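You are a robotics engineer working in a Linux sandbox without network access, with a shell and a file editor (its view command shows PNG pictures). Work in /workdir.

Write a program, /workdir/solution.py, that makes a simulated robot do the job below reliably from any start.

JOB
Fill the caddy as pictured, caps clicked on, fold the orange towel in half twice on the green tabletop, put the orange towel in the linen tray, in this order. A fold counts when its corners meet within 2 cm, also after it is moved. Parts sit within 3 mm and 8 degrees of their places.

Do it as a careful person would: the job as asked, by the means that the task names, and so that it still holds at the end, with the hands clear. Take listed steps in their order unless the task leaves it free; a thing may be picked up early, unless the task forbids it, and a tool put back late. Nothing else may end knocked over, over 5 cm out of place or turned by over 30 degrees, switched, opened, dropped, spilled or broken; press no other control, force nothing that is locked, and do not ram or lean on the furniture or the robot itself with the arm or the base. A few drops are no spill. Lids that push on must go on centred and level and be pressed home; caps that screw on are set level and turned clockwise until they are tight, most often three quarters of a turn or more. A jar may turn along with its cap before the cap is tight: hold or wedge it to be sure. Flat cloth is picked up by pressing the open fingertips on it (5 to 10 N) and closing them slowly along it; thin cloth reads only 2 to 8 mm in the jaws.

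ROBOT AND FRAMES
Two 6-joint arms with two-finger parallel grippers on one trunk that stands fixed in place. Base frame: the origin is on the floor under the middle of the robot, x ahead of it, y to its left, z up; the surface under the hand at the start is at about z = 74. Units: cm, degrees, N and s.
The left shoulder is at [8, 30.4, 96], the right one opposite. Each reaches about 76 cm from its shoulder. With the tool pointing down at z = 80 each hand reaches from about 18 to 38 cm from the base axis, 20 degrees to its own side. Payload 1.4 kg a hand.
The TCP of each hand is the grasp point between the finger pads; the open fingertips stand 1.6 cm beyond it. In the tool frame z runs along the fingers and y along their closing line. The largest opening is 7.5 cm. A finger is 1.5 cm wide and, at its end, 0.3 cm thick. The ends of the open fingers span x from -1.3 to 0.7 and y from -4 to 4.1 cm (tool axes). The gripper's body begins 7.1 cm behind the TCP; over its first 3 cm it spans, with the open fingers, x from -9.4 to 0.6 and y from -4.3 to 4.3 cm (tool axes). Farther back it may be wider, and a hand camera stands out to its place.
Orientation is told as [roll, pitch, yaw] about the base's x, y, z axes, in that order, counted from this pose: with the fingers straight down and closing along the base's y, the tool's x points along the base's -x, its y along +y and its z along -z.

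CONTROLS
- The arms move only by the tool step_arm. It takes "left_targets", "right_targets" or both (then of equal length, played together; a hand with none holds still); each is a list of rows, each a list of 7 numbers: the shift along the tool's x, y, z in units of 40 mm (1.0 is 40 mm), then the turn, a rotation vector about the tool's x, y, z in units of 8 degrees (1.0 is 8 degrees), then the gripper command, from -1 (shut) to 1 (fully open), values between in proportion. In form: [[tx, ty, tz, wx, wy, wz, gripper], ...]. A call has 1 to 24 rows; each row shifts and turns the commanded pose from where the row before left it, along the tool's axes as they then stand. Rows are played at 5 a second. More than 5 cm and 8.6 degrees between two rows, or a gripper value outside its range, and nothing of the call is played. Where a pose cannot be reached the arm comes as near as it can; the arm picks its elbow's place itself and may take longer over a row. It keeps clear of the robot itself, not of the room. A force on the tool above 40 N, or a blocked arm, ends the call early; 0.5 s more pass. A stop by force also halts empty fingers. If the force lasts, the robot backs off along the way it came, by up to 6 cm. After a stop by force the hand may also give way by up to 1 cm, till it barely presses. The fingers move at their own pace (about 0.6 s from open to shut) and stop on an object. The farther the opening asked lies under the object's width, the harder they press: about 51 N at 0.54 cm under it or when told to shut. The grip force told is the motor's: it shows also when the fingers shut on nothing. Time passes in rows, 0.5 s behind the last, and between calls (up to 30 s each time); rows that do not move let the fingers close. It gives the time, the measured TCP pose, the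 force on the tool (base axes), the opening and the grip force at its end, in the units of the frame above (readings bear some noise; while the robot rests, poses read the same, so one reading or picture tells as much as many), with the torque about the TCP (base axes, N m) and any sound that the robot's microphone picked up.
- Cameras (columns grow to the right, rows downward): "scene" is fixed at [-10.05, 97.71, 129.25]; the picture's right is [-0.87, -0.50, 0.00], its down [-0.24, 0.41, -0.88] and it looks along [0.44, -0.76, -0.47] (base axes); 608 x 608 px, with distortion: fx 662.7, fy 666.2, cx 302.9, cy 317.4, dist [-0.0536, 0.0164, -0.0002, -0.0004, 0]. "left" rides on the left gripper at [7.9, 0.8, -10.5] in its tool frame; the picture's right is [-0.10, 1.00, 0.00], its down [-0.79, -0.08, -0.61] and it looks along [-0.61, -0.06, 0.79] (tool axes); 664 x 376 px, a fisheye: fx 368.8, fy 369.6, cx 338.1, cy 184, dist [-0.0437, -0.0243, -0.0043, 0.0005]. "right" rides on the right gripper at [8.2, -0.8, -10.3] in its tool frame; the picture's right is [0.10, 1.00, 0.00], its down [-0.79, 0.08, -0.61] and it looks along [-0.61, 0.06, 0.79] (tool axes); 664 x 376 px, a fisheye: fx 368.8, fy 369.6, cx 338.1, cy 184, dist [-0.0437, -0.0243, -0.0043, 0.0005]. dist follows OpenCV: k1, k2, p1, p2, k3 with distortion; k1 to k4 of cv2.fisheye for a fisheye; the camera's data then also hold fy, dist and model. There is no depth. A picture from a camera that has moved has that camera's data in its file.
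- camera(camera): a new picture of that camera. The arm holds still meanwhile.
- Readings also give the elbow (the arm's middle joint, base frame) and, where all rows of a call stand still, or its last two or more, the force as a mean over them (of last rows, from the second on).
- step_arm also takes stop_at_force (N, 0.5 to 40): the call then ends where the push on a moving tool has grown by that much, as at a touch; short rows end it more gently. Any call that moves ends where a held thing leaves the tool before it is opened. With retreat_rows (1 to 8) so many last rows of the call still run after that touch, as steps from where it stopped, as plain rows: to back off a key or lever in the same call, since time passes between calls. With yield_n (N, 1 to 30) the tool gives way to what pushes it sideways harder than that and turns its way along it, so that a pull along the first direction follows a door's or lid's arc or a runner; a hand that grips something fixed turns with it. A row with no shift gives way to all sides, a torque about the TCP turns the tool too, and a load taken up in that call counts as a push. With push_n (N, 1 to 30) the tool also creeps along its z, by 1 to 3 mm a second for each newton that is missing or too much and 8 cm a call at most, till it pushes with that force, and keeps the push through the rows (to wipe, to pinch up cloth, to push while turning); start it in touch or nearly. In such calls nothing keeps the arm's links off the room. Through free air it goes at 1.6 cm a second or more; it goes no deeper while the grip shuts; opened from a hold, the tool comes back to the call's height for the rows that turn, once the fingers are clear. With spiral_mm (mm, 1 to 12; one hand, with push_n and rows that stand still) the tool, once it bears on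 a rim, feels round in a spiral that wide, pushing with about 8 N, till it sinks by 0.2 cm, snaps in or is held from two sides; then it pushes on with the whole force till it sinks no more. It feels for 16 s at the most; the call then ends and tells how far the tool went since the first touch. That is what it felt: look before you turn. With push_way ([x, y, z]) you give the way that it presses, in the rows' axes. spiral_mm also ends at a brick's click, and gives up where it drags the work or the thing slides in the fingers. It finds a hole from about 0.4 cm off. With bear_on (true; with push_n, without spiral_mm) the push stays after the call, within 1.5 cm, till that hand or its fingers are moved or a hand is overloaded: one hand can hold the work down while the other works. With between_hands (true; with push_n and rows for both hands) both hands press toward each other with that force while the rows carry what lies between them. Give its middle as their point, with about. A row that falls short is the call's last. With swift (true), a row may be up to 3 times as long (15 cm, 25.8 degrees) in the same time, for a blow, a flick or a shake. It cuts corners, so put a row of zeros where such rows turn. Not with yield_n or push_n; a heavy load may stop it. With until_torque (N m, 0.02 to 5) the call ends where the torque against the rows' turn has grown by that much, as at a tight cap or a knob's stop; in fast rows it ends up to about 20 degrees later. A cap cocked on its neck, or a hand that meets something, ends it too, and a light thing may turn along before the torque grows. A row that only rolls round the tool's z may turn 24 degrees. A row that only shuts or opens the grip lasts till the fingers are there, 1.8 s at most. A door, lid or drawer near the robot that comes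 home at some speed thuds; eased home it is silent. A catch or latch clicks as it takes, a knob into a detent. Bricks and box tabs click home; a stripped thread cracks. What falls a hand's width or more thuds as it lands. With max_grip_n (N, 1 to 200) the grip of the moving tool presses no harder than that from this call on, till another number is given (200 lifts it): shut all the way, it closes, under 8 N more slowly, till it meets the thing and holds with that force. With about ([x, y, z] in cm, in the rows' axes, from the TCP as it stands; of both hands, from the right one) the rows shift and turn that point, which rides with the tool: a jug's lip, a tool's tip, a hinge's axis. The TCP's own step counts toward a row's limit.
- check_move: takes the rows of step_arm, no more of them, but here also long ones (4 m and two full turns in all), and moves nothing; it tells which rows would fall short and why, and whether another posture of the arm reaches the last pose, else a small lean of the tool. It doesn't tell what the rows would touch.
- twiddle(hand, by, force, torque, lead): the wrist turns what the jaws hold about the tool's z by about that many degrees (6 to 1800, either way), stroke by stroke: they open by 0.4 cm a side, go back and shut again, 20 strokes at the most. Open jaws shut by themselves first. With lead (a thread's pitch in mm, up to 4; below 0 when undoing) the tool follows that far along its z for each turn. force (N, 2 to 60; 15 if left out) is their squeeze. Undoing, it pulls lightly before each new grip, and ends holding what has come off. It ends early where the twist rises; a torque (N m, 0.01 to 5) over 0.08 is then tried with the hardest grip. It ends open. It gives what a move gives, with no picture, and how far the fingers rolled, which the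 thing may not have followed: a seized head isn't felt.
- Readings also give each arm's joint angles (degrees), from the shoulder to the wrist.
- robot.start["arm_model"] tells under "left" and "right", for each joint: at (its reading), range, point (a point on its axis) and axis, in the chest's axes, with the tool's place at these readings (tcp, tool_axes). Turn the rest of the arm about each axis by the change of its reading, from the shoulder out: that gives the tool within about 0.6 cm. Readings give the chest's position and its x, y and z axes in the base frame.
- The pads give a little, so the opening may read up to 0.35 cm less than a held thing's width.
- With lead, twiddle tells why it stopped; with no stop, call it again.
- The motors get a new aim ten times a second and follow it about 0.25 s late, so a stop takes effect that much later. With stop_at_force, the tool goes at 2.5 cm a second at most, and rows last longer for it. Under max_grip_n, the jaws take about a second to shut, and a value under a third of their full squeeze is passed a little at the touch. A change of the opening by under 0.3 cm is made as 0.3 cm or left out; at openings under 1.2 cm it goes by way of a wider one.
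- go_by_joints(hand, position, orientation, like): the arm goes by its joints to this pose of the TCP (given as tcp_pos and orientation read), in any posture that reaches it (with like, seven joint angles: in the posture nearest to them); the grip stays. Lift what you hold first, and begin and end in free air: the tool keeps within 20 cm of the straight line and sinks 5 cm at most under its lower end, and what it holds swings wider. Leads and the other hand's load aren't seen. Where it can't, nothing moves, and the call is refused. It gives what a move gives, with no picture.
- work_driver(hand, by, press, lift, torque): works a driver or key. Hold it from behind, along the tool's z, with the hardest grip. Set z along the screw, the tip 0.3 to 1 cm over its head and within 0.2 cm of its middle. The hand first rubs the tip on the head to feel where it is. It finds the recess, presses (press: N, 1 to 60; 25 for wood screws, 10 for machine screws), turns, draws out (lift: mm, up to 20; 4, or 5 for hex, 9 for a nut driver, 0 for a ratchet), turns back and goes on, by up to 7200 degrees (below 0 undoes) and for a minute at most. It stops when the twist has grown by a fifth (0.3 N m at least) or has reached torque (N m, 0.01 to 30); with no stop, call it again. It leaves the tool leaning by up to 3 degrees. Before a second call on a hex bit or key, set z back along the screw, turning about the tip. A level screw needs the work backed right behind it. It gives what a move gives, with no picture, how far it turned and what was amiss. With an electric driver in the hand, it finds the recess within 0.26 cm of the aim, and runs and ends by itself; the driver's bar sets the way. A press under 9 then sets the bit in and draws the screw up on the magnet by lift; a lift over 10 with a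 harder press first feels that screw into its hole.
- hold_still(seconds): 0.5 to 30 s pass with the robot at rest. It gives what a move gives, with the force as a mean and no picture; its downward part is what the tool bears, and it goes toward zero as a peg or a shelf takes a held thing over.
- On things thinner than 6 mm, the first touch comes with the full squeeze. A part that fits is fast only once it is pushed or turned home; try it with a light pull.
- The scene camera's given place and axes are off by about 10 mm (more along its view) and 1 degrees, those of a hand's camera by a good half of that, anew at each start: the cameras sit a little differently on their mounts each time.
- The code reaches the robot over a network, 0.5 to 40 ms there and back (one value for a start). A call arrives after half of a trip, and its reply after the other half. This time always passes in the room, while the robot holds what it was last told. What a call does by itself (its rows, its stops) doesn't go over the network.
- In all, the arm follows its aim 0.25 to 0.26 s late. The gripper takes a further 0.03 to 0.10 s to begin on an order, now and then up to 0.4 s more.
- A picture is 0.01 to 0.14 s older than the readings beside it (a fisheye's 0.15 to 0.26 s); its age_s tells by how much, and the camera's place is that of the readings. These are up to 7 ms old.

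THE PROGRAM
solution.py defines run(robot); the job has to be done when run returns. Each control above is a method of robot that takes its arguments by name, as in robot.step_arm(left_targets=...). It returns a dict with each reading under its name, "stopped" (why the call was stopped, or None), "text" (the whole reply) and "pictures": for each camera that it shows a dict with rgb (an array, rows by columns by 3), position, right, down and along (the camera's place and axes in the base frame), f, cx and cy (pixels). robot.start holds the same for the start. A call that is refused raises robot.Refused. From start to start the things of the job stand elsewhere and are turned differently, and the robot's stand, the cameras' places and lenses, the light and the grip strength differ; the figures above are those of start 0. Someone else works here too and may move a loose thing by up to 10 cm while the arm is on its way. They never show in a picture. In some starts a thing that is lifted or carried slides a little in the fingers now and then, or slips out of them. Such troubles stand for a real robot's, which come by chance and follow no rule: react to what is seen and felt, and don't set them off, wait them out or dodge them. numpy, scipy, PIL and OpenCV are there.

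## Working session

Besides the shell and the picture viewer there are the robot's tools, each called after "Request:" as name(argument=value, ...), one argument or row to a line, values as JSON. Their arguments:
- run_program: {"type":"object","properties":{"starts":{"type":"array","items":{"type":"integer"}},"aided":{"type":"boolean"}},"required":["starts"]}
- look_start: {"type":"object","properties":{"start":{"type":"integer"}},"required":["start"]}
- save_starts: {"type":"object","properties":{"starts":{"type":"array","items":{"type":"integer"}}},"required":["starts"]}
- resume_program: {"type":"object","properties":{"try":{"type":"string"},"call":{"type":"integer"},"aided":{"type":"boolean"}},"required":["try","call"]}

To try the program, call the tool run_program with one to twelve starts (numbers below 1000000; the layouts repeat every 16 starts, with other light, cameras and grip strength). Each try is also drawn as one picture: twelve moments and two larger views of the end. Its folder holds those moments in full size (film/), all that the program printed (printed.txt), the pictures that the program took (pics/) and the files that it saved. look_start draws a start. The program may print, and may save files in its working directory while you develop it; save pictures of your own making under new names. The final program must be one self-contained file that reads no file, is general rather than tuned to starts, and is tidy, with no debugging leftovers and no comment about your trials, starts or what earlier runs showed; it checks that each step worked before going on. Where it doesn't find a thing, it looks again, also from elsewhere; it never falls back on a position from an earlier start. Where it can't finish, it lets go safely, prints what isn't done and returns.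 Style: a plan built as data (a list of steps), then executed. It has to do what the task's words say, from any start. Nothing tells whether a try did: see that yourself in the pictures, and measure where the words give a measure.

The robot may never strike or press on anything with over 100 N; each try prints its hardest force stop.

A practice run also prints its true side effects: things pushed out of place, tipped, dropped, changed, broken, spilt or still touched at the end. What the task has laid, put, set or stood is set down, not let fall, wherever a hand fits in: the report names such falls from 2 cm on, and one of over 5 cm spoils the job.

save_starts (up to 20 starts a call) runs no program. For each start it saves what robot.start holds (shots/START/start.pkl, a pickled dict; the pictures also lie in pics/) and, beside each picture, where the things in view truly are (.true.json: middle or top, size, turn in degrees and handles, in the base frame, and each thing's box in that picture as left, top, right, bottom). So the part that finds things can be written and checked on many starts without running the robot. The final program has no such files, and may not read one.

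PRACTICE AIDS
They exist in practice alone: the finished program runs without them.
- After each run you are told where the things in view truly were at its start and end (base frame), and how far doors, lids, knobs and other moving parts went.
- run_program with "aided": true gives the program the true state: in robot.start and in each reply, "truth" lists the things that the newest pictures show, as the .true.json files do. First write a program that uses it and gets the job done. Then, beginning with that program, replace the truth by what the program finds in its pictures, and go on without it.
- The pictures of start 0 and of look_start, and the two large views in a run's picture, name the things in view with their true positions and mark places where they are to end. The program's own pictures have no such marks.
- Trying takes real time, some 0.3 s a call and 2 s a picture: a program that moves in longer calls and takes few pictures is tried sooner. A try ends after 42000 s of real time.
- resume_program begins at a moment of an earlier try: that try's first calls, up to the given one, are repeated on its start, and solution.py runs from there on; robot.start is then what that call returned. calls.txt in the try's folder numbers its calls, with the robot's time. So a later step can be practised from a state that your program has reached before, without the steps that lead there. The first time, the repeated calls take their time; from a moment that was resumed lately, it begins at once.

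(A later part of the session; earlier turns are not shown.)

View /workdir/runs/002_start13/pics/000_scene.png

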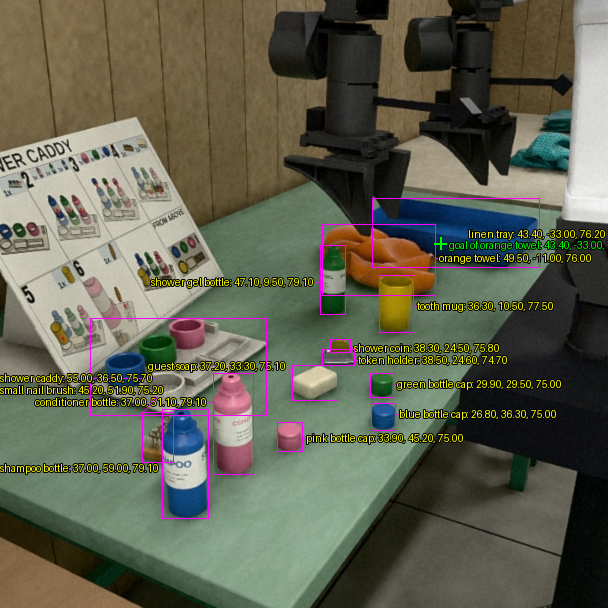

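View /workdir/runs/002_start13/pics/000_left.png

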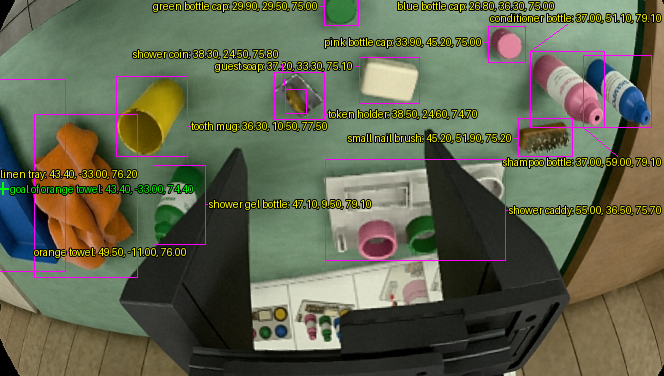

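View /workdir/runs/002_start13/pics/000_right.png

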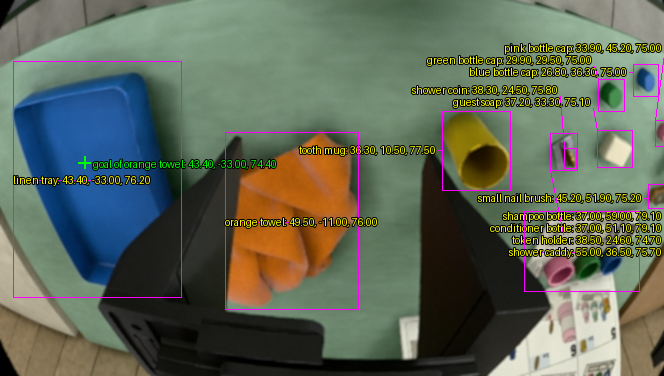

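```bash
cd /workdir; grep -h -A0 -o '{"name": "leaflet[^}]*}' shots/*/pics/*.true.json; python3 -c "
import pickle,numpy as np
for i in range(16):
    s=pickle.load(open(f'shots/{i}/start.pkl','rb'))
    p=s['pictures']
    print(i,p['scene']['position'],p['scene']['f'],p['scene']['rgb'].shape,'| L',p['left']['f'],p['left']['cx'],p['left']['cy'],p['left']['rgb'].shape,p['left']['dist'],p['right']['f'], s['chest position'])
"
```

```text
{"name": "leaflet", "centre": [71.0, 19.4, 87.3], "size": [42.0, 19.3, 26.5], "yaw": -94.0, "tilt": 0, "foot_top_z": [74.0, 100.5], "box": [277, 221, 608, 451]}
--
{"name": "leaflet", "centre": [71.0, 19.4, 87.3], "size": [42.0, 19.3, 26.5], "yaw": -94.0, "tilt": 0, "foot_top_z": [74.0, 100.5], "box": [407, 222, 675, 470]}
--
{"name": "leaflet", "centre": [71.0, 19.4, 87.3], "size": [42.0, 19.3, 26.5], "yaw": -94.0, "tilt": 0, "foot_top_z": [74.0, 100.5], "box": [-17, 203, 204, 468]}
--
{"name": "leaflet", "centre": [67.3, 34.0, 87.3], "size": [42.0, 19.3, 26.5], "yaw": -85.0, "tilt": 0, "foot_top_z": [74.0, 100.5], "box": [239, 182, 599, 449]}
--
{"name": "leaflet", "centre": [67.3, 34.0, 87.3], "size": [42.0, 19.3, 26.5], "yaw": -85.0, "tilt": 0, "foot_top_z": [74.0, 100.5], "box": [373, 239, 638, 463]}
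--
{"name": "leaflet", "centre": [67.3, 34.0, 87.3], "size": [42.0, 19.3, 26.5], "yaw": -85.0, "tilt": 0, "foot_top_z": [74.0, 100.5], "box": [59, 219, 234, 395]}
--
{"name": "leaflet", "centre": [70.8, 21.8, 87.3], "size": [42.0, 19.3, 26.5], "yaw": -82.0, "tilt": 0, "foot_top_z": [74.0, 100.5], "box": [214, 204, 600, 458]}
--
{"name": "leaflet", "centre": [70.8, 21.8, 87.3], "size": [42.0, 19.3, 26.5], "yaw": -82.0, "tilt": 0, "foot_top_z": [74.0, 100.5], "box": [360, 239, 637, 457]}
--
{"name": "leaflet", "centre": [70.8, 21.8, 87.3], "size": [42.0, 19.3, 26.5], "yaw": -82.0, "tilt": 0, "foot_top_z": [74.0, 100.5], "box": [289, 178, 445, 336]}
--
{"name": "leaflet", "centre": [70.0, 10.8, 87.3], "size": [42.0, 19.3, 26.5], "yaw": -97.0, "tilt": 0, "foot_top_z": [74.0, 100.5], "box": [249, 248, 510, 437]}
--
{"name": "leaflet", "centre": [70.0, 10.8, 87.3], "size": [42.0, 19.3, 26.5], "yaw": -97.0, "tilt": 0, "foot_top_z": [74.0, 100.5], "box": [296, 232, 588, 475]}
--
{"name": "leaflet", "centre": [70.0, 10.8, 87.3], "size": [42.0, 19.3, 26.5], "yaw": -97.0, "tilt": 0, "foot_top_z": [74.0, 100.5], "box": [-16, 198, 174, 460]}
0 [-10.05  97.71 129.25] 662.7 (608, 608, 3) | L 368.8 338.1 184.0 (376, 664, 3) [-0.0437 -0.0243 -0.0043  0.0005] 368.8 [0.0, 0.01, 96.0]
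1 [ 18.9  108.79 108.72] 485.3 (608, 608, 3) | L 368.8 338.1 184.0 (376, 664, 3) [-0.0437 -0.0243 -0.0043  0.0005] 368.8 [-0.01, -0.02, 95.99]
2 [   8.27 -137.23  129.89] 738.0 (608, 608, 3) | L 368.8 338.1 184.0 (376, 664, 3) [-0.0437 -0.0243 -0.0043  0.0005] 368.8 [-0.01, 0.0, 95.99]
3 [ -7.65  91.36 117.33] 560.3 (608, 608, 3) | L 368.8 338.1 184.0 (376, 664, 3) [-0.0437 -0.0243 -0.0043  0.0005] 368.8 [-0.0, -0.01, 95.99]
4 [ -4.8  165.54 151.74] 785.8 (608, 608, 3) | L 368.8 338.1 184.0 (376, 664, 3) [-0.0437 -0.0243 -0.0043  0.0005] 368.8 [0.01, -0.0, 95.99]
5 [ 23.66 107.34 128.44] 492.5 (608, 608, 3) | L 368.8 338.1 184.0 (376, 664, 3) [-0.0437 -0.0243 -0.0043  0.0005] 368.8 [-0.01, 0.01, 95.98]
6 [ 31.64  85.3  131.37] 492.7 (608, 608, 3) | L 368.8 338.1 184.0 (376, 664, 3) [-0.0437 -0.0243 -0.0043  0.0005] 368.8 [0.01, 0.0, 96.0]
7 [ 26.81  94.84 115.15] 459.8 (608, 608, 3) | L 368.8 338.1 184.0 (376, 664, 3) [-0.0437 -0.0243 -0.0043  0.0005] 368.8 [0.01, -0.01, 96.0]
8 [-36.73 109.22 140.69] 735.2 (608, 608, 3) | L 368.8 338.1 184.0 (376, 664, 3) [-0.0437 -0.0243 -0.0043  0.0005] 368.8 [-0.0, 0.0, 96.02]
9 [  5.69  96.91 112.02] 535.3 (608, 608, 3) | L 368.8 338.1 184.0 (376, 664, 3) [-0.0437 -0.0243 -0.0043  0.0005] 368.8 [-0.02, 0.0, 96.0]
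10 [-19.99  88.2  113.51] 539.7 (608, 608, 3) | L 368.8 338.1 184.0 (376, 664, 3) [-0.0437 -0.0243 -0.0043  0.0005] 368.8 [0.0, -0.01, 95.98]
11 [  9.36  95.89 128.64] 517.6 (608, 608, 3) | L 368.8 338.1 184.0 (376, 664, 3) [-0.0437 -0.0243 -0.0043  0.0005] 368.8 [0.02, -0.01, 96.0]
12 [  5.48 123.   143.12] 785.8 (608, 608, 3) | L 368.8 338.1 184.0 (376, 664, 3) [-0.0437 -0.0243 -0.0043  0.0005] 368.8 [-0.0, -0.0, 95.99]
13 [  0.31 100.89 118.31] 732.5 (608, 608, 3) | L 368.8 338.1 184.0 (376, 664, 3) [-0.0437 -0.0243 -0.0043  0.0005] 368.8 [0.0, -0.0, 96.01]
14 [-59.86 153.85 153.48] 785.8 (608, 608, 3) | L 368.8 338.1 184.0 (376, 664, 3) [-0.0437 -0.0243 -0.0043  0.0005] 368.8 [-0.01, -0.01, 96.01]
15 [  1.54  96.15 121.61] 608.4 (608, 608, 3) | L 368.8 338.1 184.0 (376, 664, 3) [-0.0437 -0.0243 -0.0043  0.0005] 368.8 [0.0, 0.0, 96.01]
```

```bash
mkdir -p /workdir/dev && cd /workdir && cat > dev/base0.py <<'E'
import math, time, pickle
import numpy as np, cv2
from scipy.spatial.transform import Rotation as Rot
R0=np.diag([-1.,1.,-1.])
def ori(roll=0,pitch=0,yaw=0):
    return Rot.from_euler('xyz',[roll,pitch,yaw],degrees=True).as_matrix()@R0
def to_ori(R): return Rot.from_matrix(R@R0.T).as_euler('xyz',degrees=True)
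def rv(R): return Rot.from_matrix(R).as_rotvec()
def ex(v): return Rot.from_rotvec(v).as_matrix()
class Kin:
    def __init__(s,m,chest=(0,0,96)):
        s.idx=[0,1,3,4,5,6]
        s.at=np.array(m['at'])[s.idx]; s.rng=np.array(m['range'])[s.idx]
        s.pt=np.array(m['point'])[s.idx]+chest
        a=np.array(m['axis'])[s.idx]; s.ax=a/np.linalg.norm(a,axis=1)[:,None]
        s.p0=np.array(m['tcp'])+chest
        s.R0=Rot.from_matrix(np.array(m['tool_axes']).T).as_matrix()
    def fk(s,q,jac=False):
        R=np.eye(3);t=np.zeros(3);P=[];A=[]
        for i in range(6):
            P.append(R@s.pt[i]+t);A.append(R@s.ax[i])
            Ri=cv2.Rodrigues(s.ax[i]*math.radians(q[i]-s.at[i]))[0]
            t=t+R@(s.pt[i]-Ri@s.pt[i]);R=R@Ri
        p=R@s.p0+t;Rt=R@s.R0
        if jac:
            P=np.array(P);A=np.array(A)
            return p,Rt,np.vstack([np.cross(A,p-P).T,A.T]),P
        return p,Rt
    def ik(s,p,R,q0=None):
        q=np.array(s.at if q0 is None else q0,float)
        for it in range(60):
            pp,RR,J,_=s.fk(q,True)
            e=np.r_[p-pp,20*cv2.Rodrigues(R@RR.T)[0].ravel()]
            if np.linalg.norm(e)<0.01: break
            J=J.copy();J[3:]*=20
            d=np.degrees(np.linalg.solve(J.T@J+1.0*np.eye(6),J.T@e))
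            d*=min(1,20/np.abs(d).max())
            q=np.clip(q+d,s.rng[:,0],s.rng[:,1])
        return q,np.linalg.norm(e)
class Bot:
    def __init__(s,robot):
        s.r=robot;s.last=robot.start;s.log=[]
        s.cmd={h:s.pose(h) for h in('left','right')}
        s.grip={h:1.0 for h in('left','right')}
    def pose(s,h): return np.array(s.last[h+'_tcp_pos']),ori(*s.last[h+'_orientation'])
    def rows(s,h,p,R,g=None,step=3.0,turn=7.0,hold=0):
        p0,Ra=s.cmd[h];w=rv(Ra.T@R);p=np.array(p,float)
        n=max(1,math.ceil(max(np.linalg.norm(p-p0)/step,np.degrees(np.linalg.norm(w))/turn)))
        g=s.grip[h] if g is None else g
        out=[]
        for i in range(n):
            Ri=Ra@ex(w*i/n)
            out.append([*(Ri.T@(p-p0)/n/4),*(np.degrees(w)/n/8),g])
        out+=[[0,0,0,0,0,0,g]]*hold
        s.cmd[h]=(p,R);s.grip[h]=g
        return [[float(x) for x in r] for r in out]
    def move(s,h,p,R=None,g=None,step=3.0,turn=7.0,hold=0,**kw):
        R=s.cmd[h][1] if R is None else R
        rows=s.rows(h,p,R,g,step,turn,hold)
        for i in range(0,len(rows),24):
            t=time.time()
            s.last=s.r.step_arm(**{h+'_targets':rows[i:i+24]},**kw)
            s.dt=time.time()-t
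            if s.last['stopped']: print('STOPPED',s.last['stopped']);break
        pp,RR=s.pose(h)
        print(f"t={s.last['t']} {h} cmd",np.round(p,2),np.round(to_ori(R),1),'err',np.round(pp-p,2),np.round(np.degrees(rv(RR@R.T)),1),'F',s.last[h+'_force'],'w',s.last[h+'_width'],'q',s.last[h+'_joint angles'],f'rt{s.dt:.1f}',list(s.last.get('pictures',{})))
        return s.last
    def pic(s,c):
        t=time.time()
        r=s.r.camera(camera=c); s.log.append(r)
        return r
E
cat > dev/reach.py <<'E'
import sys; sys.path.insert(0,'dev')
from base0 import *
s=pickle.load(open('shots/0/start.pkl','rb'))
k=Kin(s['arm_model']['left'])
p,R,J,P=k.fk([0,0,90,0,90,0],True);print(P.round(2),p.round(2),R.round(3))
for z in (75,80,86,95,105,115,125):
  for pitch in (15,0,-10,-20,-30,-45):
    ok=[x for x in np.arange(6,85,1.) if k.ik(np.array([x,30,z]),ori(0,pitch,0),[0,20,90,60,90,0])[1]<0.05]
    print(z,pitch,(ok[0],ok[-1]) if ok else None,end=' | ')
  print()
E
python3 dev/reach.py
```

```text
[[  6.    30.    91.91]
 [  8.    30.    96.  ]
 [  8.01  29.99 122.4 ]
 [ 32.5   30.   128.4 ]
 [ 39.91  30.   132.35]
 [ 43.43  30.   128.4 ]] [ 56.53  30.   123.99] [[-0. -0.  1.]
 [ 0.  1.  0.]
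 [-1.  0. -0.]]
75 15 (np.float64(6.0), np.float64(49.0)) | 75 0 (np.float64(12.0), np.float64(55.0)) | 75 -10 (np.float64(16.0), np.float64(59.0)) | 75 -20 (np.float64(20.0), np.float64(63.0)) | 75 -30 (np.float64(25.0), np.float64(67.0)) | 75 -45 (np.float64(31.0), np.float64(73.0)) | 
80 15 (np.float64(6.0), np.float64(48.0)) | 80 0 (np.float64(7.0), np.float64(54.0)) | 80 -10 (np.float64(6.0), np.float64(58.0)) | 80 -20 (np.float64(15.0), np.float64(63.0)) | 80 -30 (np.float64(21.0), np.float64(67.0)) | 80 -45 (np.float64(30.0), np.float64(73.0)) | 
86 15 (np.float64(6.0), np.float64(45.0)) | 86 0 (np.float64(6.0), np.float64(53.0)) | 86 -10 (np.float64(6.0), np.float64(57.0)) | 86 -20 (np.float64(8.0), np.float64(61.0)) | 86 -30 (np.float64(12.0), np.float64(66.0)) | 86 -45 (np.float64(19.0), np.float64(72.0)) | 
95 15 (np.float64(9.0), np.float64(36.0)) | 95 0 (np.float64(9.0), np.float64(47.0)) | 95 -10 (np.float64(9.0), np.float64(53.0)) | 95 -20 (np.float64(9.0), np.float64(58.0)) | 95 -30 (np.float64(10.0), np.float64(62.0)) | 95 -45 (np.float64(13.0), np.float64(69.0)) | 
105 15 None | 105 0 None | 105 -10 (np.float64(21.0), np.float64(42.0)) | 105 -20 (np.float64(17.0), np.float64(51.0)) | 105 -30 (np.float64(14.0), np.float64(56.0)) | 105 -45 (np.float64(11.0), np.float64(64.0)) | 
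115 15 None | 115 0 None | 115 -10 None | 115 -20 None | 115 -30 (np.float64(28.0), np.float64(42.0)) | 115 -45 (np.float64(17.0), np.float64(55.0)) | 
125 15 None | 125 0 None | 125 -10 None | 125 -20 None | 125 -30 None | 125 -45 None | 
```

```bash
cd /workdir && cat > dev/e1.py <<'E'
def run(robot):
    b=Bot(robot)
    print(robot.start.keys())
    def go(p,o,**k):
        b.move('left',p,ori(*o),hold=2,**k)
        t=time.time();r=b.pic('left');print('pic',time.time()-t,r['t'] if 't' in r else None,list(r.keys()) if not hasattr(b,'x') else '',r['text'][:300] if not hasattr(b,'x') else ''); b.x=1
    go([40,36,102],[0,-20,0])
    go([58,44,100],[0,-45,0])
    go([60,36,102],[0,-50,0])
    go([60,24,102],[0,-50,0])
    go([62,44,94],[0,-45,0])
    go([62,28,94],[0,-45,0])
    go([58,36,90],[0,-22,0])
    go([58,36,84],[0,-22,0])
    go([58,29,82],[0,-22,0])
    go([58,36,90],[0,-22,0])
    go([52,36,88],[0,0,0])
    go([42,25,88],[0,0,0])
    go([39,25,81],[0,0,0])
    go([39,25,92],[0,0,0])
    go([39,50,92],[0,0,0])
    go([39,50,92],[0,0,0],g=-1)
    print(b.last['text'])
    pickle.dump(b.log,open('log.pkl','wb'))
E
cat dev/base0.py dev/e1.py > solution.py
```

```text
(no output)
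```

Request:
run_program(
  starts=[13],
  aided=true,
)

```text
start 13: the program ran to its end; ended at 31 s after 32 calls; force stops 0; side effects: none; picture: runs/003_start13/film.png
truly, at the start (base frame, cm): shampoo bottle middle [37.0, 59.0, 79.1], turned 76.0 degrees; shower gel bottle middle [47.1, 9.5, 79.1], turned -134.0 degrees; conditioner bottle middle [37.0, 51.1, 79.1], turned -163.0 degrees; tooth mug middle [36.3, 10.5, 77.5], turned -70.0 degrees; guest soap middle [37.2, 33.3, 75.1], turned -106.0 degrees; small nail brush middle [45.2, 51.9, 75.2], turned -83.0 degrees; shower coin middle [38.3, 24.5, 75.8], turned -57.0 degrees; blue bottle cap middle [26.8, 36.3, 75.0], turned -127.0 degrees; green bottle cap middle [29.9, 29.5, 75.0], turned 172.0 degrees; pink bottle cap middle [33.9, 45.2, 75.0], turned -31.0 degrees; orange towel middle [49.5, -11.0, 76.0], its own corners [[45.7, -6.5, 74.2], [60.5, -13.2, 74.3], [57.0, -21.7, 74.6], [37.1, -4.6, 74.3]], 26% lying open; green tabletop top [57.0, -1.0, 74.0], turned 90.0 degrees; kit basket top [43.4, -33.0, 74.4], turned -92.0 degrees; token holder middle [38.5, 24.6, 74.7], turned -57.0 degrees; shower caddy middle [55.0, 36.5, 75.7], turned -90.0 degrees; linen tray middle [43.4, -33.0, 76.2], turned -92.0 degrees
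truly, at the end (base frame, cm): shampoo bottle middle [37.0, 59.0, 79.1], turned 76.0 degrees; shower gel bottle middle [47.1, 9.5, 79.1], turned -134.0 degrees; conditioner bottle middle [37.0, 51.1, 79.1], turned -163.0 degrees; tooth mug middle [36.3, 10.5, 77.5], turned -70.0 degrees; guest soap middle [37.2, 33.3, 75.1], turned -106.0 degrees; small nail brush middle [45.2, 51.9, 75.2], turned -83.0 degrees; shower coin middle [38.3, 24.5, 75.8], turned -57.0 degrees; blue bottle cap middle [26.8, 36.3, 75.0], turned -127.0 degrees; green bottle cap middle [29.9, 29.5, 75.0], turned 172.0 degrees; pink bottle cap middle [33.9, 45.2, 75.0], turned -31.0 degrees; orange towel middle [49.5, -11.0, 76.0], its own corners [[45.7, -6.5, 74.2], [60.5, -13.2, 74.3], [57.0, -21.7, 74.6], [37.1, -4.6, 74.3]], 26% lying open; green tabletop top [57.0, -1.0, 74.0], turned 90.0 degrees; kit basket top [43.4, -33.0, 74.4], turned -92.0 degrees; shower caddy middle [55.0, 36.5, 75.7], turned -90.0 degrees; token holder middle [38.5, 24.6, 74.7], turned -57.0 degrees; linen tray middle [43.4, -33.0, 76.2], turned -92.0 degrees
.6 left cmd [58 36 84] [  0. -22.   0.] err [ 0.15 -0.17  0.65] [ 0.2 -0.5  0.4] F [0.4, -0.1, 0.7] w 7.5 q [-6.6, 50.8, 0.0, 62.4, 44.3, 87.8, -5.8] rt0.7 []
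pic 0.6708948612213135 None  
t=17.2 left cmd [58 29 82] [  0. -22.   0.] err [ 0.13 -0.08  0.74] [-0.4 -0.7 -0.2] F [0.2, 0.6, 1.2] w 7.5 q [1.1, 50.8, 0.0, 66.9, 39.7, 90.0, 1.0] rt0.9 []
pic 0.6782782077789307 None  
t=19.0 left cmd [58 36 90] [  0. -22.   0.] err [-0.22 -0.28 -1.13] [-0.   1.2  0.4] F [0.1, -0.5, -2.0] w 7.5 q [-6.5, 50.8, 0.0, 52.6, 55.9, 87.9, -5.7] rt1.0 []
pic 0.8408176898956299 None  
t=20.8 left cmd [52 36 88] [0. 0. 0.] err [ 0.03 -0.28  0.42] [-0.2 -0.8 -0.1] F [-6.7, -1.4, -0.9] w 7.5 q [-6.6, 63.6, 0.0, 29.2, 86.4, 89.7, -6.6] rt1.0 []
pic 0.7419512271881104 None  
t=22.8 left cmd [42 25 88] [0. 0. 0.] err [-0.06 -0.08 -0.44] [-0.4  0.8 -0.1] F [6.2, 0.8, 0.8] w 7.5 q [7.0, 33.5, 0.0, 85.0, 62.2, 89.5, 6.9] rt1.1 []
pic 0.675931453704834 None  
t=24.4 left cmd [39 25 81] [0. 0. 0.] err [ 0.13 -0.07  0.  ] [-0.5  0.1  0. ] F [4.2, -0.2, 0.5] w 7.5 q [7.5, 32.9, 0.0, 102.3, 44.9, 89.5, 7.5] rt0.9 []
pic 0.8084330558776855 None  
t=26.1 left cmd [39 25 92] [0. 0. 0.] err [-0.16 -0.09 -0.71] [-0.4  1.   0.1] F [0.5, 0.2, -2.4] w 7.5 q [7.6, 25.1, 0.0, 89.4, 66.5, 89.5, 7.6] rt1.0 []
pic 0.6707777976989746 None  
t=28.9 left cmd [39 50 92] [0. 0. 0.] err [ 0.02 -0.27  0.19] [ 0.2 -0.6  0.3] F [-5.5, -3.4, -1.3] w 7.5 q [-27.9, 34.2, 0.0, 73.1, 72.0, 89.9, -27.6] rt1.5 []
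pic 0.6447343826293945 None  
t=30.5 left cmd [39 50 92] [0. 0. 0.] err [ 0.03 -0.24  0.19] [ 0.2 -0.7 -0.1] F [-4.3, -2.5, -1.2] w 0.0 q [-27.9, 34.2, 0.0, 73.1, 72.0, 89.9, -27.9] rt0.8 []
pic 0.8285889625549316 None  
t: 30.5
left_tcp_pos: [39.03, 49.76, 92.19]
left_orientation: [0.2, -0.7, -0.1]
left_force: [-4.3, -2.5, -1.2]
left_mean force: [-3.07, -2.4, -0.99]
left_ft_torque: [0.02, -0.03, 0.05]
left_width: 0.0
left_gripper_force: 38.4
left_joint angles: [-27.9, 34.2, 0.0, 73.1, 72.0, 89.9, -27.9]
left_elbow: [20.9, 37.9, 117.79]
right_tcp_pos: [27.1, -2.33, 95.88]
right_orientation: [0.6, 0.2, 0.4]
right_force: [0.0, 0.1, -0.2]
right_mean force: [-0.07, -0.16, 0.05]
right_ft_torque: [-0.02, -0.03, 0.01]
right_width: 7.5
right_gripper_force: 0.1
right_joint angles: [47.1, 23.0, 0.0, 81.7, 75.0, 89.4, 46.8]
right_elbow: [14.4, -20.98, 120.31]
left joints allow a turn about the tool's z of: [90.0, -150.0]
chest position: [0.0, -0.0, 96.01]
chest axes: [[1.0, 0.0, 0.0], [0.0, 1.0, 0.0], [0.0, 0.0, 1.0]]
```

```bash
cd /workdir; ls runs/003_start13 runs/003_start13/pics | head -70 | tr '\n' ' '; head -c 2500 runs/003_start13/printed.txt; head -5 runs/003_start13/calls.txt; cat > dev/mont.py <<'E'
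import sys,cv2,numpy as np
def mont(files,out,cols=2,scale=1.0,rot=False):
    ims=[]
    for f in files:
        im=cv2.imread(f) if isinstance(f,str) else f
        if rot: im=im[::-1,::-1].copy()
        im=cv2.resize(im,None,fx=scale,fy=scale,interpolation=cv2.INTER_CUBIC if scale>1 else cv2.INTER_AREA)
        if isinstance(f,str): cv2.putText(im,f.split('/')[-1][:-4],(3,12),0,0.4,(0,255,255),1)
        ims.append(im)
    h=max(i.shape[0] for i in ims);w=max(i.shape[1] for i in ims)
    rows=(len(ims)+cols-1)//cols
    M=np.zeros((h*rows,w*cols,3),np.uint8)
    for k,im in enumerate(ims): M[k//cols*h:k//cols*h+im.shape[0],k%cols*w:k%cols*w+im.shape[1]]=im
    cv2.imwrite(out,M)
if __name__=='__main__':
    mont(sys.argv[5:],sys.argv[1],int(sys.argv[2]),float(sys.argv[3]),sys.argv[4]=='r')
E
```

```text
runs/003_start13: calls.txt film film.png log.pkl pics printed.txt solution.py  runs/003_start13/pics: 000_left.json 000_left.png 000_right.json 000_right.png 000_scene.json 000_scene.png 002_left.json 002_left.png 004_left.json 004_left.png 007_left.json 007_left.png 009_left.json 009_left.png 011_left.json 011_left.png 014_left.json 014_left.png 016_left.json 016_left.png 018_left.json 018_left.png 020_left.json 020_left.png 023_left.json 023_left.png 025_left.json 025_left.png 027_left.json 027_left.png 030_left.json 030_left.png 032_left.json 032_left.png 034_left.json 034_left.png 037_left.json 037_left.png dict_keys(['stopped', 'text', 't', 'left_tcp_pos', 'left_orientation', 'left_force', 'left_ft_torque', 'left_width', 'left_gripper_force', 'left_joint angles', 'left_elbow', 'right_tcp_pos', 'right_orientation', 'right_force', 'right_ft_torque', 'right_width', 'right_gripper_force', 'right_joint angles', 'right_elbow', 'chest position', 'chest axes', 'truth',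 'pictures', 'arm_model'])
t=2.0 left cmd [ 40  36 102] [  0. -20.   0.] err [-0.24 -0.1  -0.05] [0.3 0.5 0.2] F [-2.0, -0.8, -0.7] w 7.5 q [-10.2, 7.7, 0.0, 87.1, 65.9, 86.9, -9.5] rt1.1 []
pic 0.9791543483734131 None ['stopped', 'text', 'taken', 'truth', 'pictures'] taken
t=4.3 left cmd [ 58  44 100] [  0. -45.   0.] err [-0.51 -0.35 -0.09] [0.1 0.6 0.1] F [-5.7, -3.0, -2.5] w 7.5 q [-17.6, 29.1, 0.0, 71.9, 35.9, 77.9, -12.8] rt1.3 []
pic 0.6913414001464844 None  
t=5.9 left cmd [ 60  36 102] [  0. -50.   0.] err [-0.07  0.02 -0.91] [-0.1  1.  -0.5] F [3.8, 1.0, 0.4] w 7.5 q [-7.9, 26.8, 0.0, 75.4, 29.0, 83.7, -5.4] rt0.9 []
pic 0.840651273727417 None  
t=7.7 left cmd [ 60  24 102] [  0. -50.   0.] err [-0.16 -0.01 -0.55] [ 0.1  0.4 -0.5] F [-2.8, 0.3, -2.3] w 7.5 q [7.7, 26.0, 0.0, 76.2, 28.4, 95.6, 4.6] rt1.0 []
pic 0.7255449295043945 None  
t=10.3 left cmd [62 44 94] [  0. -45.   0.] err [-0.11 -0.14  0.35] [ 0.4 -0.7  0.2] F [-6.6, -2.1, -1.5] w 7.5 q [-16.3, 39.2, 0.0, 69.3, 26.9, 78.8, -11.6] rt1.7 []
pic 0.7607076168060303 None  
t=12.5 left cmd [62 28 94] [  0. -45.   0.] err [-0.04 -0.02 -0.65] [ 0.1  0.8 -0.6] F [6.3, -0.2, 0.5] w 7.5 q [2.4, 35.8, 0.0, 76.5, 23.5, 91.4, 1.2] rt1.3 []
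pic 0.8944664001464844 None  
t=14.3 left cmd [58 36 90] [  0. -22.   0.] err [-0.01 -0.21  0.43] [ 0.2 -0.5  0.4] F [-8.1, -1.1, -1.7] w 7.5 q [-6.6, 49.3, 0.0, 52.0, 56.3, 87.8, -5.8] rt0.9 []
pic 0.6986792087554932 None  
t=15.6 left cmd [58 36 84] [  0. -22.   0.] err [ 0.15 -0.17  0.65] [ 0.2 -0.5  0.4] F [0.4, -0.1, 0.7] w 7.5 q [-6.6, 50.8, 0.0, 62.4, 44.3, 87.8, -5.8] rt0.7 []
pic 0.6708948612213135 None  
t=17.2 left cmd [58 29 82] [  0. -22.   0.] err [ 0.13 -0.08  0.74] [-0.4 -0.7 -0.2] F [0.2, 0.6, 1.2] w 7.5 q [1.1, 50.8, 0.0, 66.9, 39.7, 90.0, 1.0] rt0.9 []
pic 0.6782782077789307 None  
t=19.0 left cmd [58 36 90] [  0. -22.   0.] err [-0.22 -0.28 -1.13] [-0.   1.2  0.4] F [0.1, -0.5, -2.0] w 7.5 q [-6.5, 50.8, 0.0, 52.6, 55.9, 87.9, -5.7] rt1.0 []
pic 0.8408176898956299 None  
t=20.8 left cmd [52 36 88] [0. 0. 0.] err [ 0.03 -0.28  0.42] [-0.2 -0.8 -0.1] F [-6.7, -1.4, -0.9] w 7.5 q [-6.6, 63.6, 1 2.0 s step_arm
2 2.0 s camera
3 4.3 s step_arm
4 4.4 s camera
5 5.9 s step_arm
```

```bash
cd /workdir; P=runs/003_start13/pics; python3 dev/mont.py v/a.png 2 1 r $P/002_left.png $P/004_left.png $P/007_left.png $P/009_left.png $P/011_left.png $P/014_left.png;  python3 dev/mont.py v/b.png 2 1 r $P/016_left.png $P/018_left.png $P/020_left.png $P/025_left.png $P/027_left.png $P/030_left.png $P/034_left.png $P/037_left.png
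```

```text
(no output)
```

View /workdir/v/a.png

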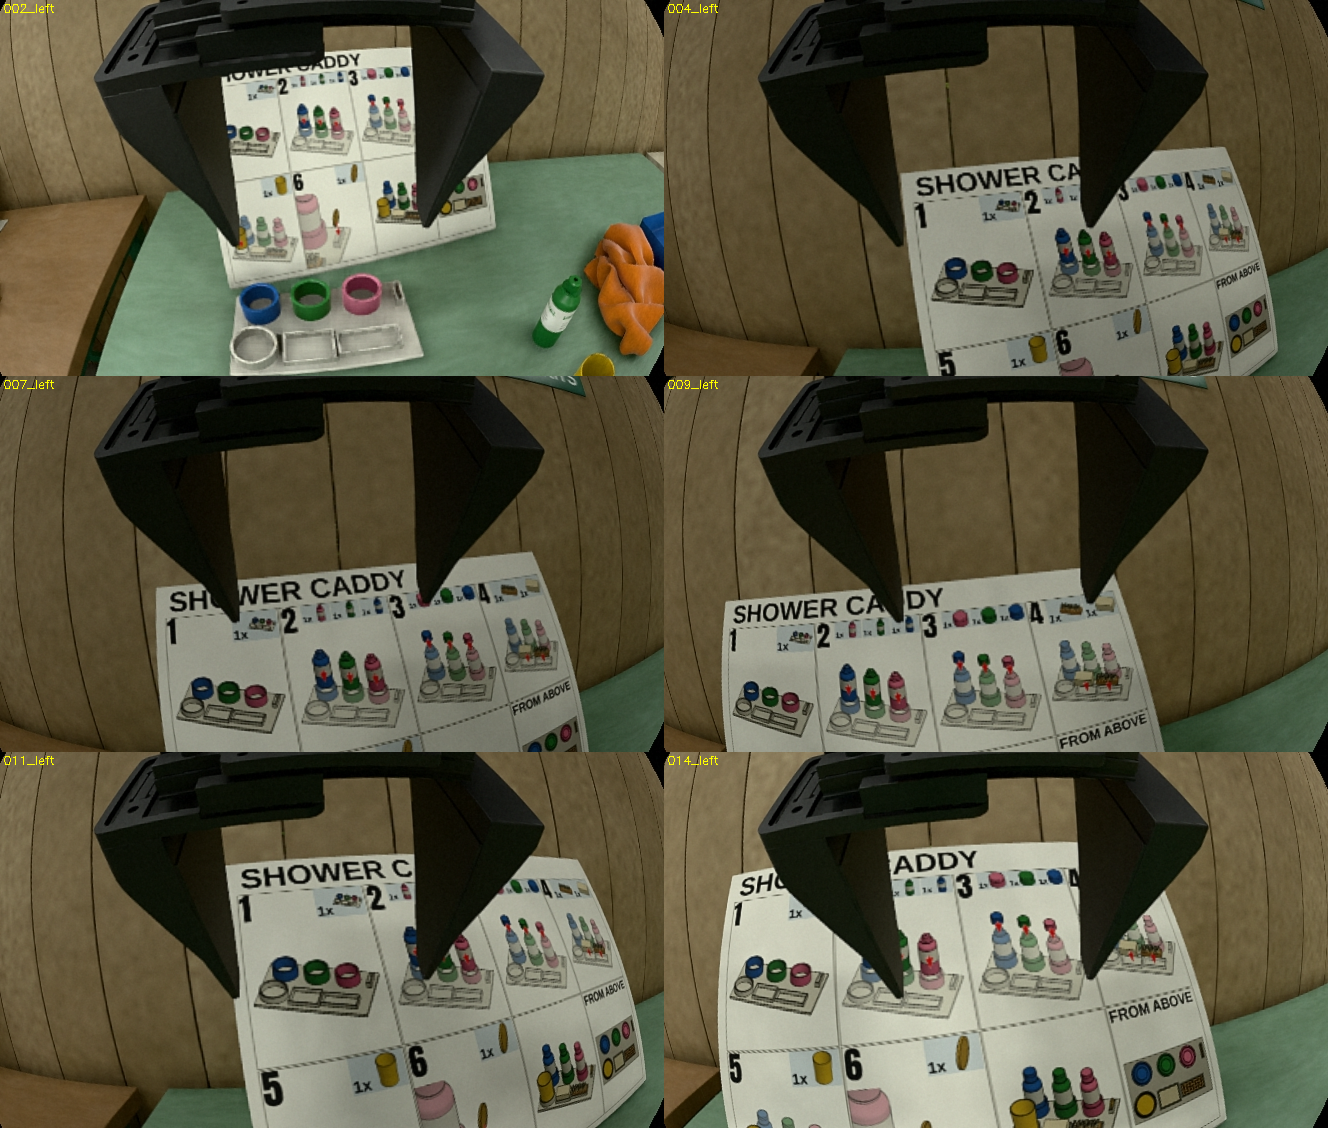

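View /workdir/v/b.png

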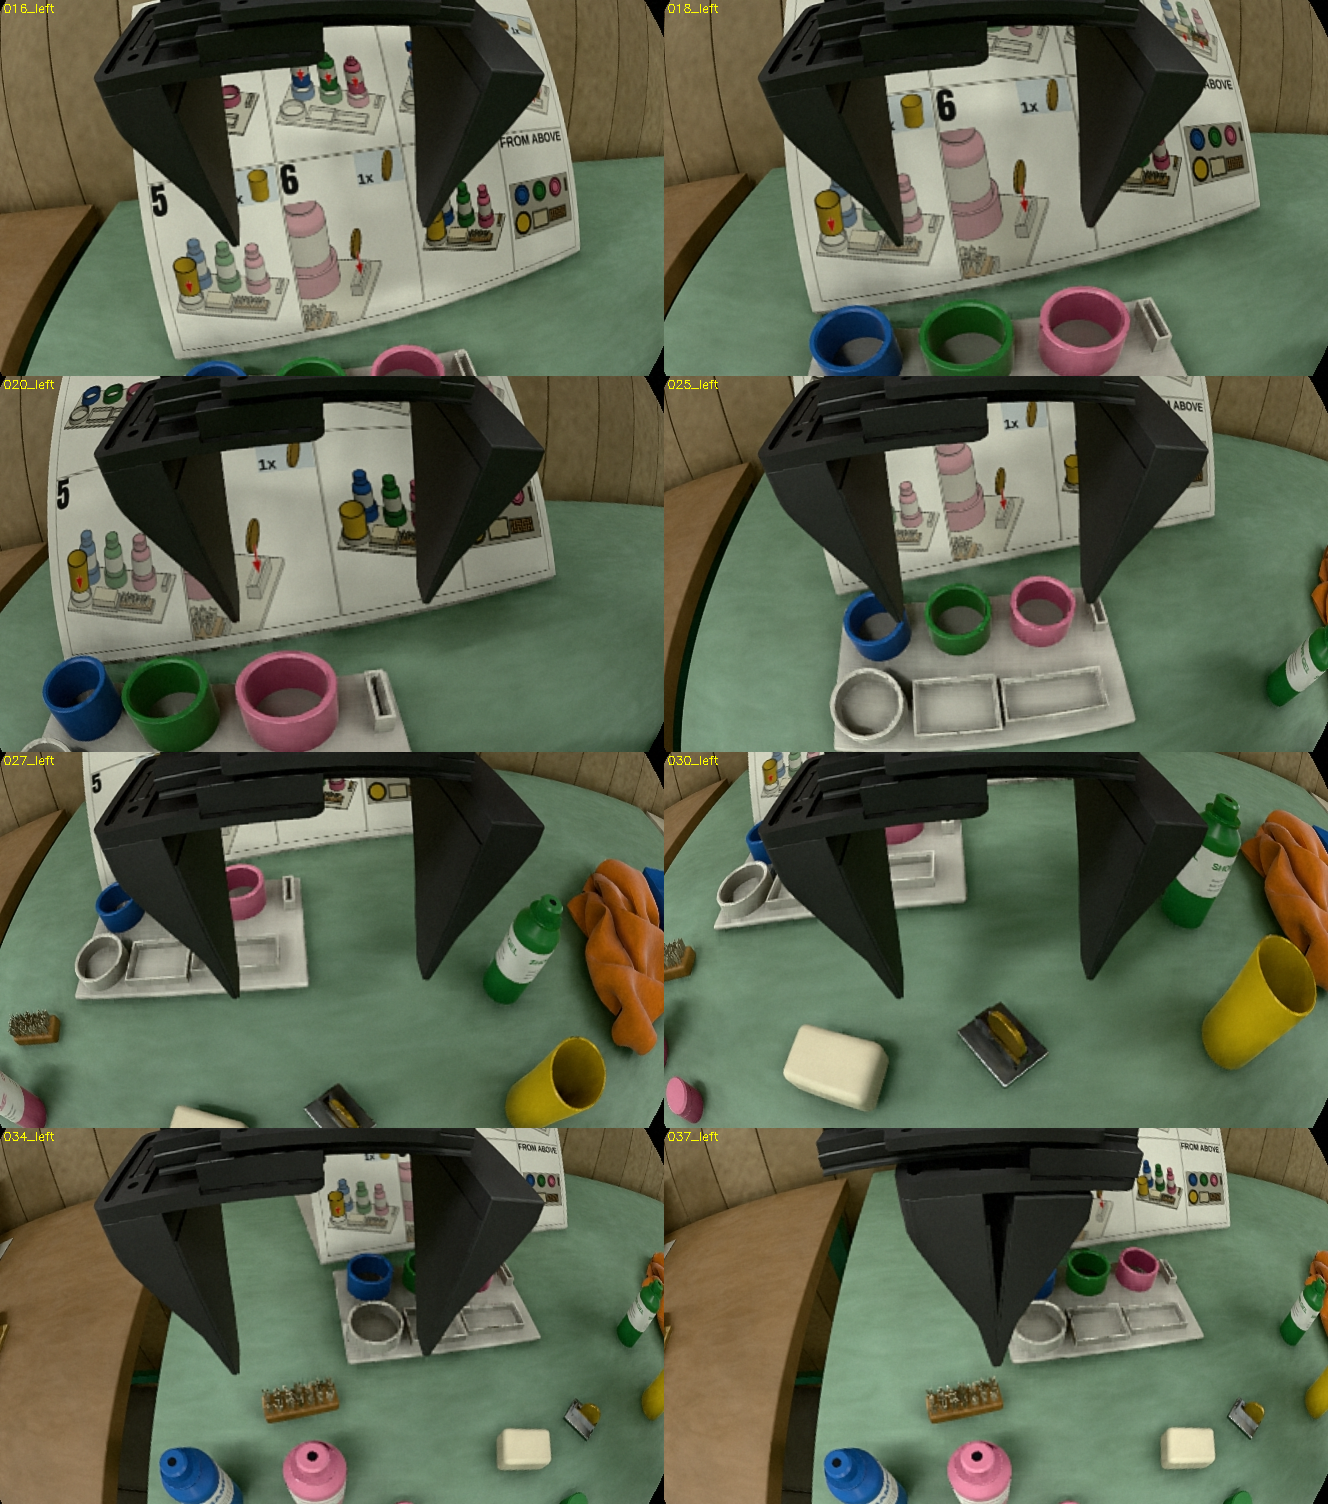

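```bash
cd /workdir && cat > dev/e2.py <<'E'
def run(robot):
    b=Bot(robot)
    def tw(r=None):
        for t in (r or b.last)['truth']:
            if t['name']=='orange towel': print('   towel',t['own_corners'],t['top_z'],t['lies_open']);return
    def go(h,p,o,**k):
        b.move(h,p,ori(*o),hold=2,**k); r=b.pic(h); return r
    print(type(robot.start['truth']), str(robot.start['truth'])[:200])
    go('right',[42,-12,95],[0,10,0])
    go('right',[44,-12,88],[0,15,0])
    go('right',[40,-2,85],[0,15,0])
    go('right',[48,-20,85],[0,12,0])
    go('right',[40,-16,86],[0,0,70])
    go('right',[40,-18,92],[0,0,0])
    go('left',[40,-2,92],[0,0,-40])
    go('left',[40,-4,86],[0,0,-70])
    go('left',[34,1,82],[0,0,-50])
    b.move('left',[34,1,78],g=0.0,hold=3)
    r=b.move('left',[34,1,73],step=0.5,stop_at_force=6);print(r['text'][:900])
    b.cmd['left']=b.pose('left')
    r=robot.step_arm(left_targets=[[0,0,0,0,0,0,g] for g in np.linspace(0,-1,8)]+[[0,0,0,0,0,0,-1]]*2,push_n=7);b.last=r;print(r['text'][:900])
    b.grip['left']=-1;b.cmd['left']=b.pose('left')
    b.pic('left');tw(b.pic('scene'))
    b.move('left',[34,1,90]);b.pic('right');tw(b.pic('scene'))
    b.move('right',[25,-35,105],ori(0,-25,60))
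    b.move('left',[38,-3,110],ori(0,-40,-40));b.pic('right');tw(b.pic('scene'))
    b.move('left',[40,-5,135],ori(0,-85,-40));b.pic('right');b.pic('left');tw(b.pic('scene'))
    pickle.dump(b.log,open('log.pkl','wb'))
E
cat dev/base0.py dev/e2.py > solution.py
```

```text
(no output)
```

Request:
run_program(
  starts=[0],
  aided=true,
)

```text
start 0: the program ran to its end; ended at 36 s after 34 calls; force stops 0; side effects: none; picture: runs/004_start0/film.png
truly, at the start (base frame, cm): shampoo bottle middle [19.2, 56.8, 79.1], turned -134.0 degrees; shower gel bottle middle [36.9, 20.3, 79.1], turned 151.0 degrees; conditioner bottle middle [21.8, 31.2, 79.1], turned 36.0 degrees; tooth mug middle [19.0, 41.0, 77.5], turned -3.0 degrees; guest soap middle [34.1, 50.4, 75.1], turned -88.0 degrees; small nail brush middle [27.1, 49.6, 75.2], turned 32.0 degrees; shower coin middle [28.3, 24.3, 75.8], turned -100.0 degrees; blue bottle cap middle [29.1, 12.2, 75.0], turned 49.0 degrees; green bottle cap middle [44.3, 18.5, 75.0], turned 83.0 degrees; pink bottle cap middle [27.5, 37.0, 75.0], turned 96.0 degrees; orange towel middle [40.3, -12.3, 76.0], its own corners [[39.9, -6.4, 74.2], [48.2, -20.5, 74.3], [40.5, -25.2, 75.0], [33.3, 2.5, 74.3]], 26% lying open; green tabletop top [47.0, -1.0, 74.0], turned 90.0 degrees; kit basket top [37.0, -36.2, 74.4], turned -98.0 degrees; linen tray middle [37.0, -36.2, 76.2], turned -98.0 degrees; token holder middle [28.5, 24.2, 74.7], turned -100.0 degrees; shower caddy middle [45.0, 36.5, 75.7], turned -90.0 degrees
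truly, at the end (base frame, cm): shampoo bottle middle [19.2, 56.8, 79.1], turned -134.0 degrees; shower gel bottle middle [36.9, 20.3, 79.1], turned 151.0 degrees; conditioner bottle middle [21.8, 31.2, 79.1], turned 36.0 degrees; tooth mug middle [19.0, 41.0, 77.5], turned -3.0 degrees; guest soap middle [34.1, 50.4, 75.1], turned -88.0 degrees; small nail brush middle [27.1, 49.6, 75.2], turned 32.0 degrees; shower coin middle [28.3, 24.3, 75.8], turned -100.0 degrees; blue bottle cap middle [29.1, 12.2, 75.0], turned 49.0 degrees; green bottle cap middle [44.3, 18.5, 75.0], turned 83.0 degrees; pink bottle cap middle [27.5, 37.0, 75.0], turned 96.0 degrees; orange towel middle [40.3, -12.2, 76.0], its own corners [[39.9, -6.4, 74.2], [48.2, -20.5, 74.3], [40.5, -25.2, 75.0], [33.5, 2.7, 74.3]], 26% lying open; green tabletop top [47.0, -1.0, 74.0], turned 90.0 degrees; kit basket top [37.0, -36.2, 74.4], turned -98.0 degrees; linen tray middle [37.0, -36.2, 76.2], turned -98.0 degrees
.32, 114.28]
right_tcp_pos: [36.23, -23.77, 93.81]
right_orientation: [-0.7, -2.9, 1.2]
right_force: [0.1, -0.2, 0.3]
right_ft_torque: [0.03, 0.01, 0.01]
right_width: 7.51
right_gripper_force: 0.1
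right_joint angles: [10.9, 15.5, 0.0, 96.0, 65.8, 91.1, 9.7]
right_elbow: [14.89, -28.3, 121.39]
left joints allow a turn about the tool's z of: [120.0, -120.0]
chest position: [0.0, 0.01, 96.0]
chest axes: [[1.0, 0.0, 0.0], [0.0, 1.0, 0.0], [0.0, 0.0, 1.0]]
stopped in row 10 (left hand): the force on the tool changed by as much as was asked; the commanded pose now lies on the row's line, as far along as the tool got
t: 27.4
left_tcp_pos: [33.21, 3.73, 75.43]
left_orientation: [0.2, -1.3, -46.9]
left_force: [-2.1, 3.3, 8.8]
left_mean force: [-1.59, 1.59, 6.77]
left_ft_torque: [-0.01, 0.08, 0.05]
left_width: 0.0
left_gripper_force: 39.4
left_joint angles: [44.4, 46.4, 0.0, 92.9, 39.4, 90.1, -2.6]
left_elbow: [21.08, 15.2, 114.2]
right_tcp_pos: [36.23, -23.77, 93.81]
right_orientation: [-0.7, -2.9, 1.2]
right_force: [0.1, 0.7, 0.3]
right_mean force: [-0.37, 0.16, -0.24]
right_ft_torque: [0.0, -0.03, 0.01]
right_width: 7.51
right_gripper_force: 0.1
right_joint angles: [10.9, 15.5, 0.0, 96.0, 65.8, 91.1, 9.7]
right_elbow: [14.89, -28.3, 121.39]
left joints allow a turn about the tool's z of: [120.0, -120.0]
chest position: [-0.01, 0.01, 96.0]
chest axes: [[1.0, 0.0, 0.0001], [0.0, 1.0, 0.0], [-0.0001, 0.0, 1.0]]
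   towel [[39.9, -6.4, 74.2], [48.2, -20.5, 74.3], [40.5, -25.2, 75.0], [33.5, 2.7, 74.3]] 79.9 0.26
t=29.0 left cmd [34  1 90] [  0.2  -1.3 -46.9] err [ 0.01  0.54 -2.74] [ 1.   1.1 -0. ] F [0.7, 0.1, -3.6] w 0.0 q [45.6, 41.8, 0.0, 72.1, 66.3, 90.1, -1.3] rt1.2 []
   towel [[39.9, -6.4, 74.2], [48.2, -20.5, 74.3], [40.5, -25.2, 75.0], [33.5, 2.7, 74.3]] 79.9 0.26
t=31.3 right cmd [ 25 -35 105] [  0. -25.  60.] err [-1.25 -2.42 -1.45] [ -3.    2.5 -10.8] F [-0.6, 1.2, -2.6] w 7.51 q [-28.2, -17.8, 0.0, 105.7, 87.5, 69.4, -76.5] rt1.3 []
t=33.3 left cmd [ 38  -3 110] [  0. -40. -40.] err [ 0.27  0.3  -2.93] [ 1.3  1.3 -0.2] F [5.7, -6.7, 3.8] w 0.0 q [46.4, 19.0, 0.0, 66.9, 56.1, 94.0, 4.8] rt1.1 []
   towel [[39.9, -6.4, 74.2], [48.2, -20.5, 74.3], [40.5, -25.2, 75.0], [33.5, 2.7, 74.3]] 79.9 0.26
t=35.6 left cmd [ 40  -5 135] [  0. -85. -40.] err [ 0.31  0.38 -2.3 ] [0.2 1.2 0.2] F [-4.0, 5.0, -10.4] w 0.0 q [47.8, 12.2, 0.0, 46.6, 37.4, 98.0, 1.4] rt1.4 []
   towel [[39.9, -6.4, 74.2], [48.2, -20.5, 74.3], [40.5, -25.2, 75.0], [33.5, 2.7, 74.3]] 79.9 0.26
```

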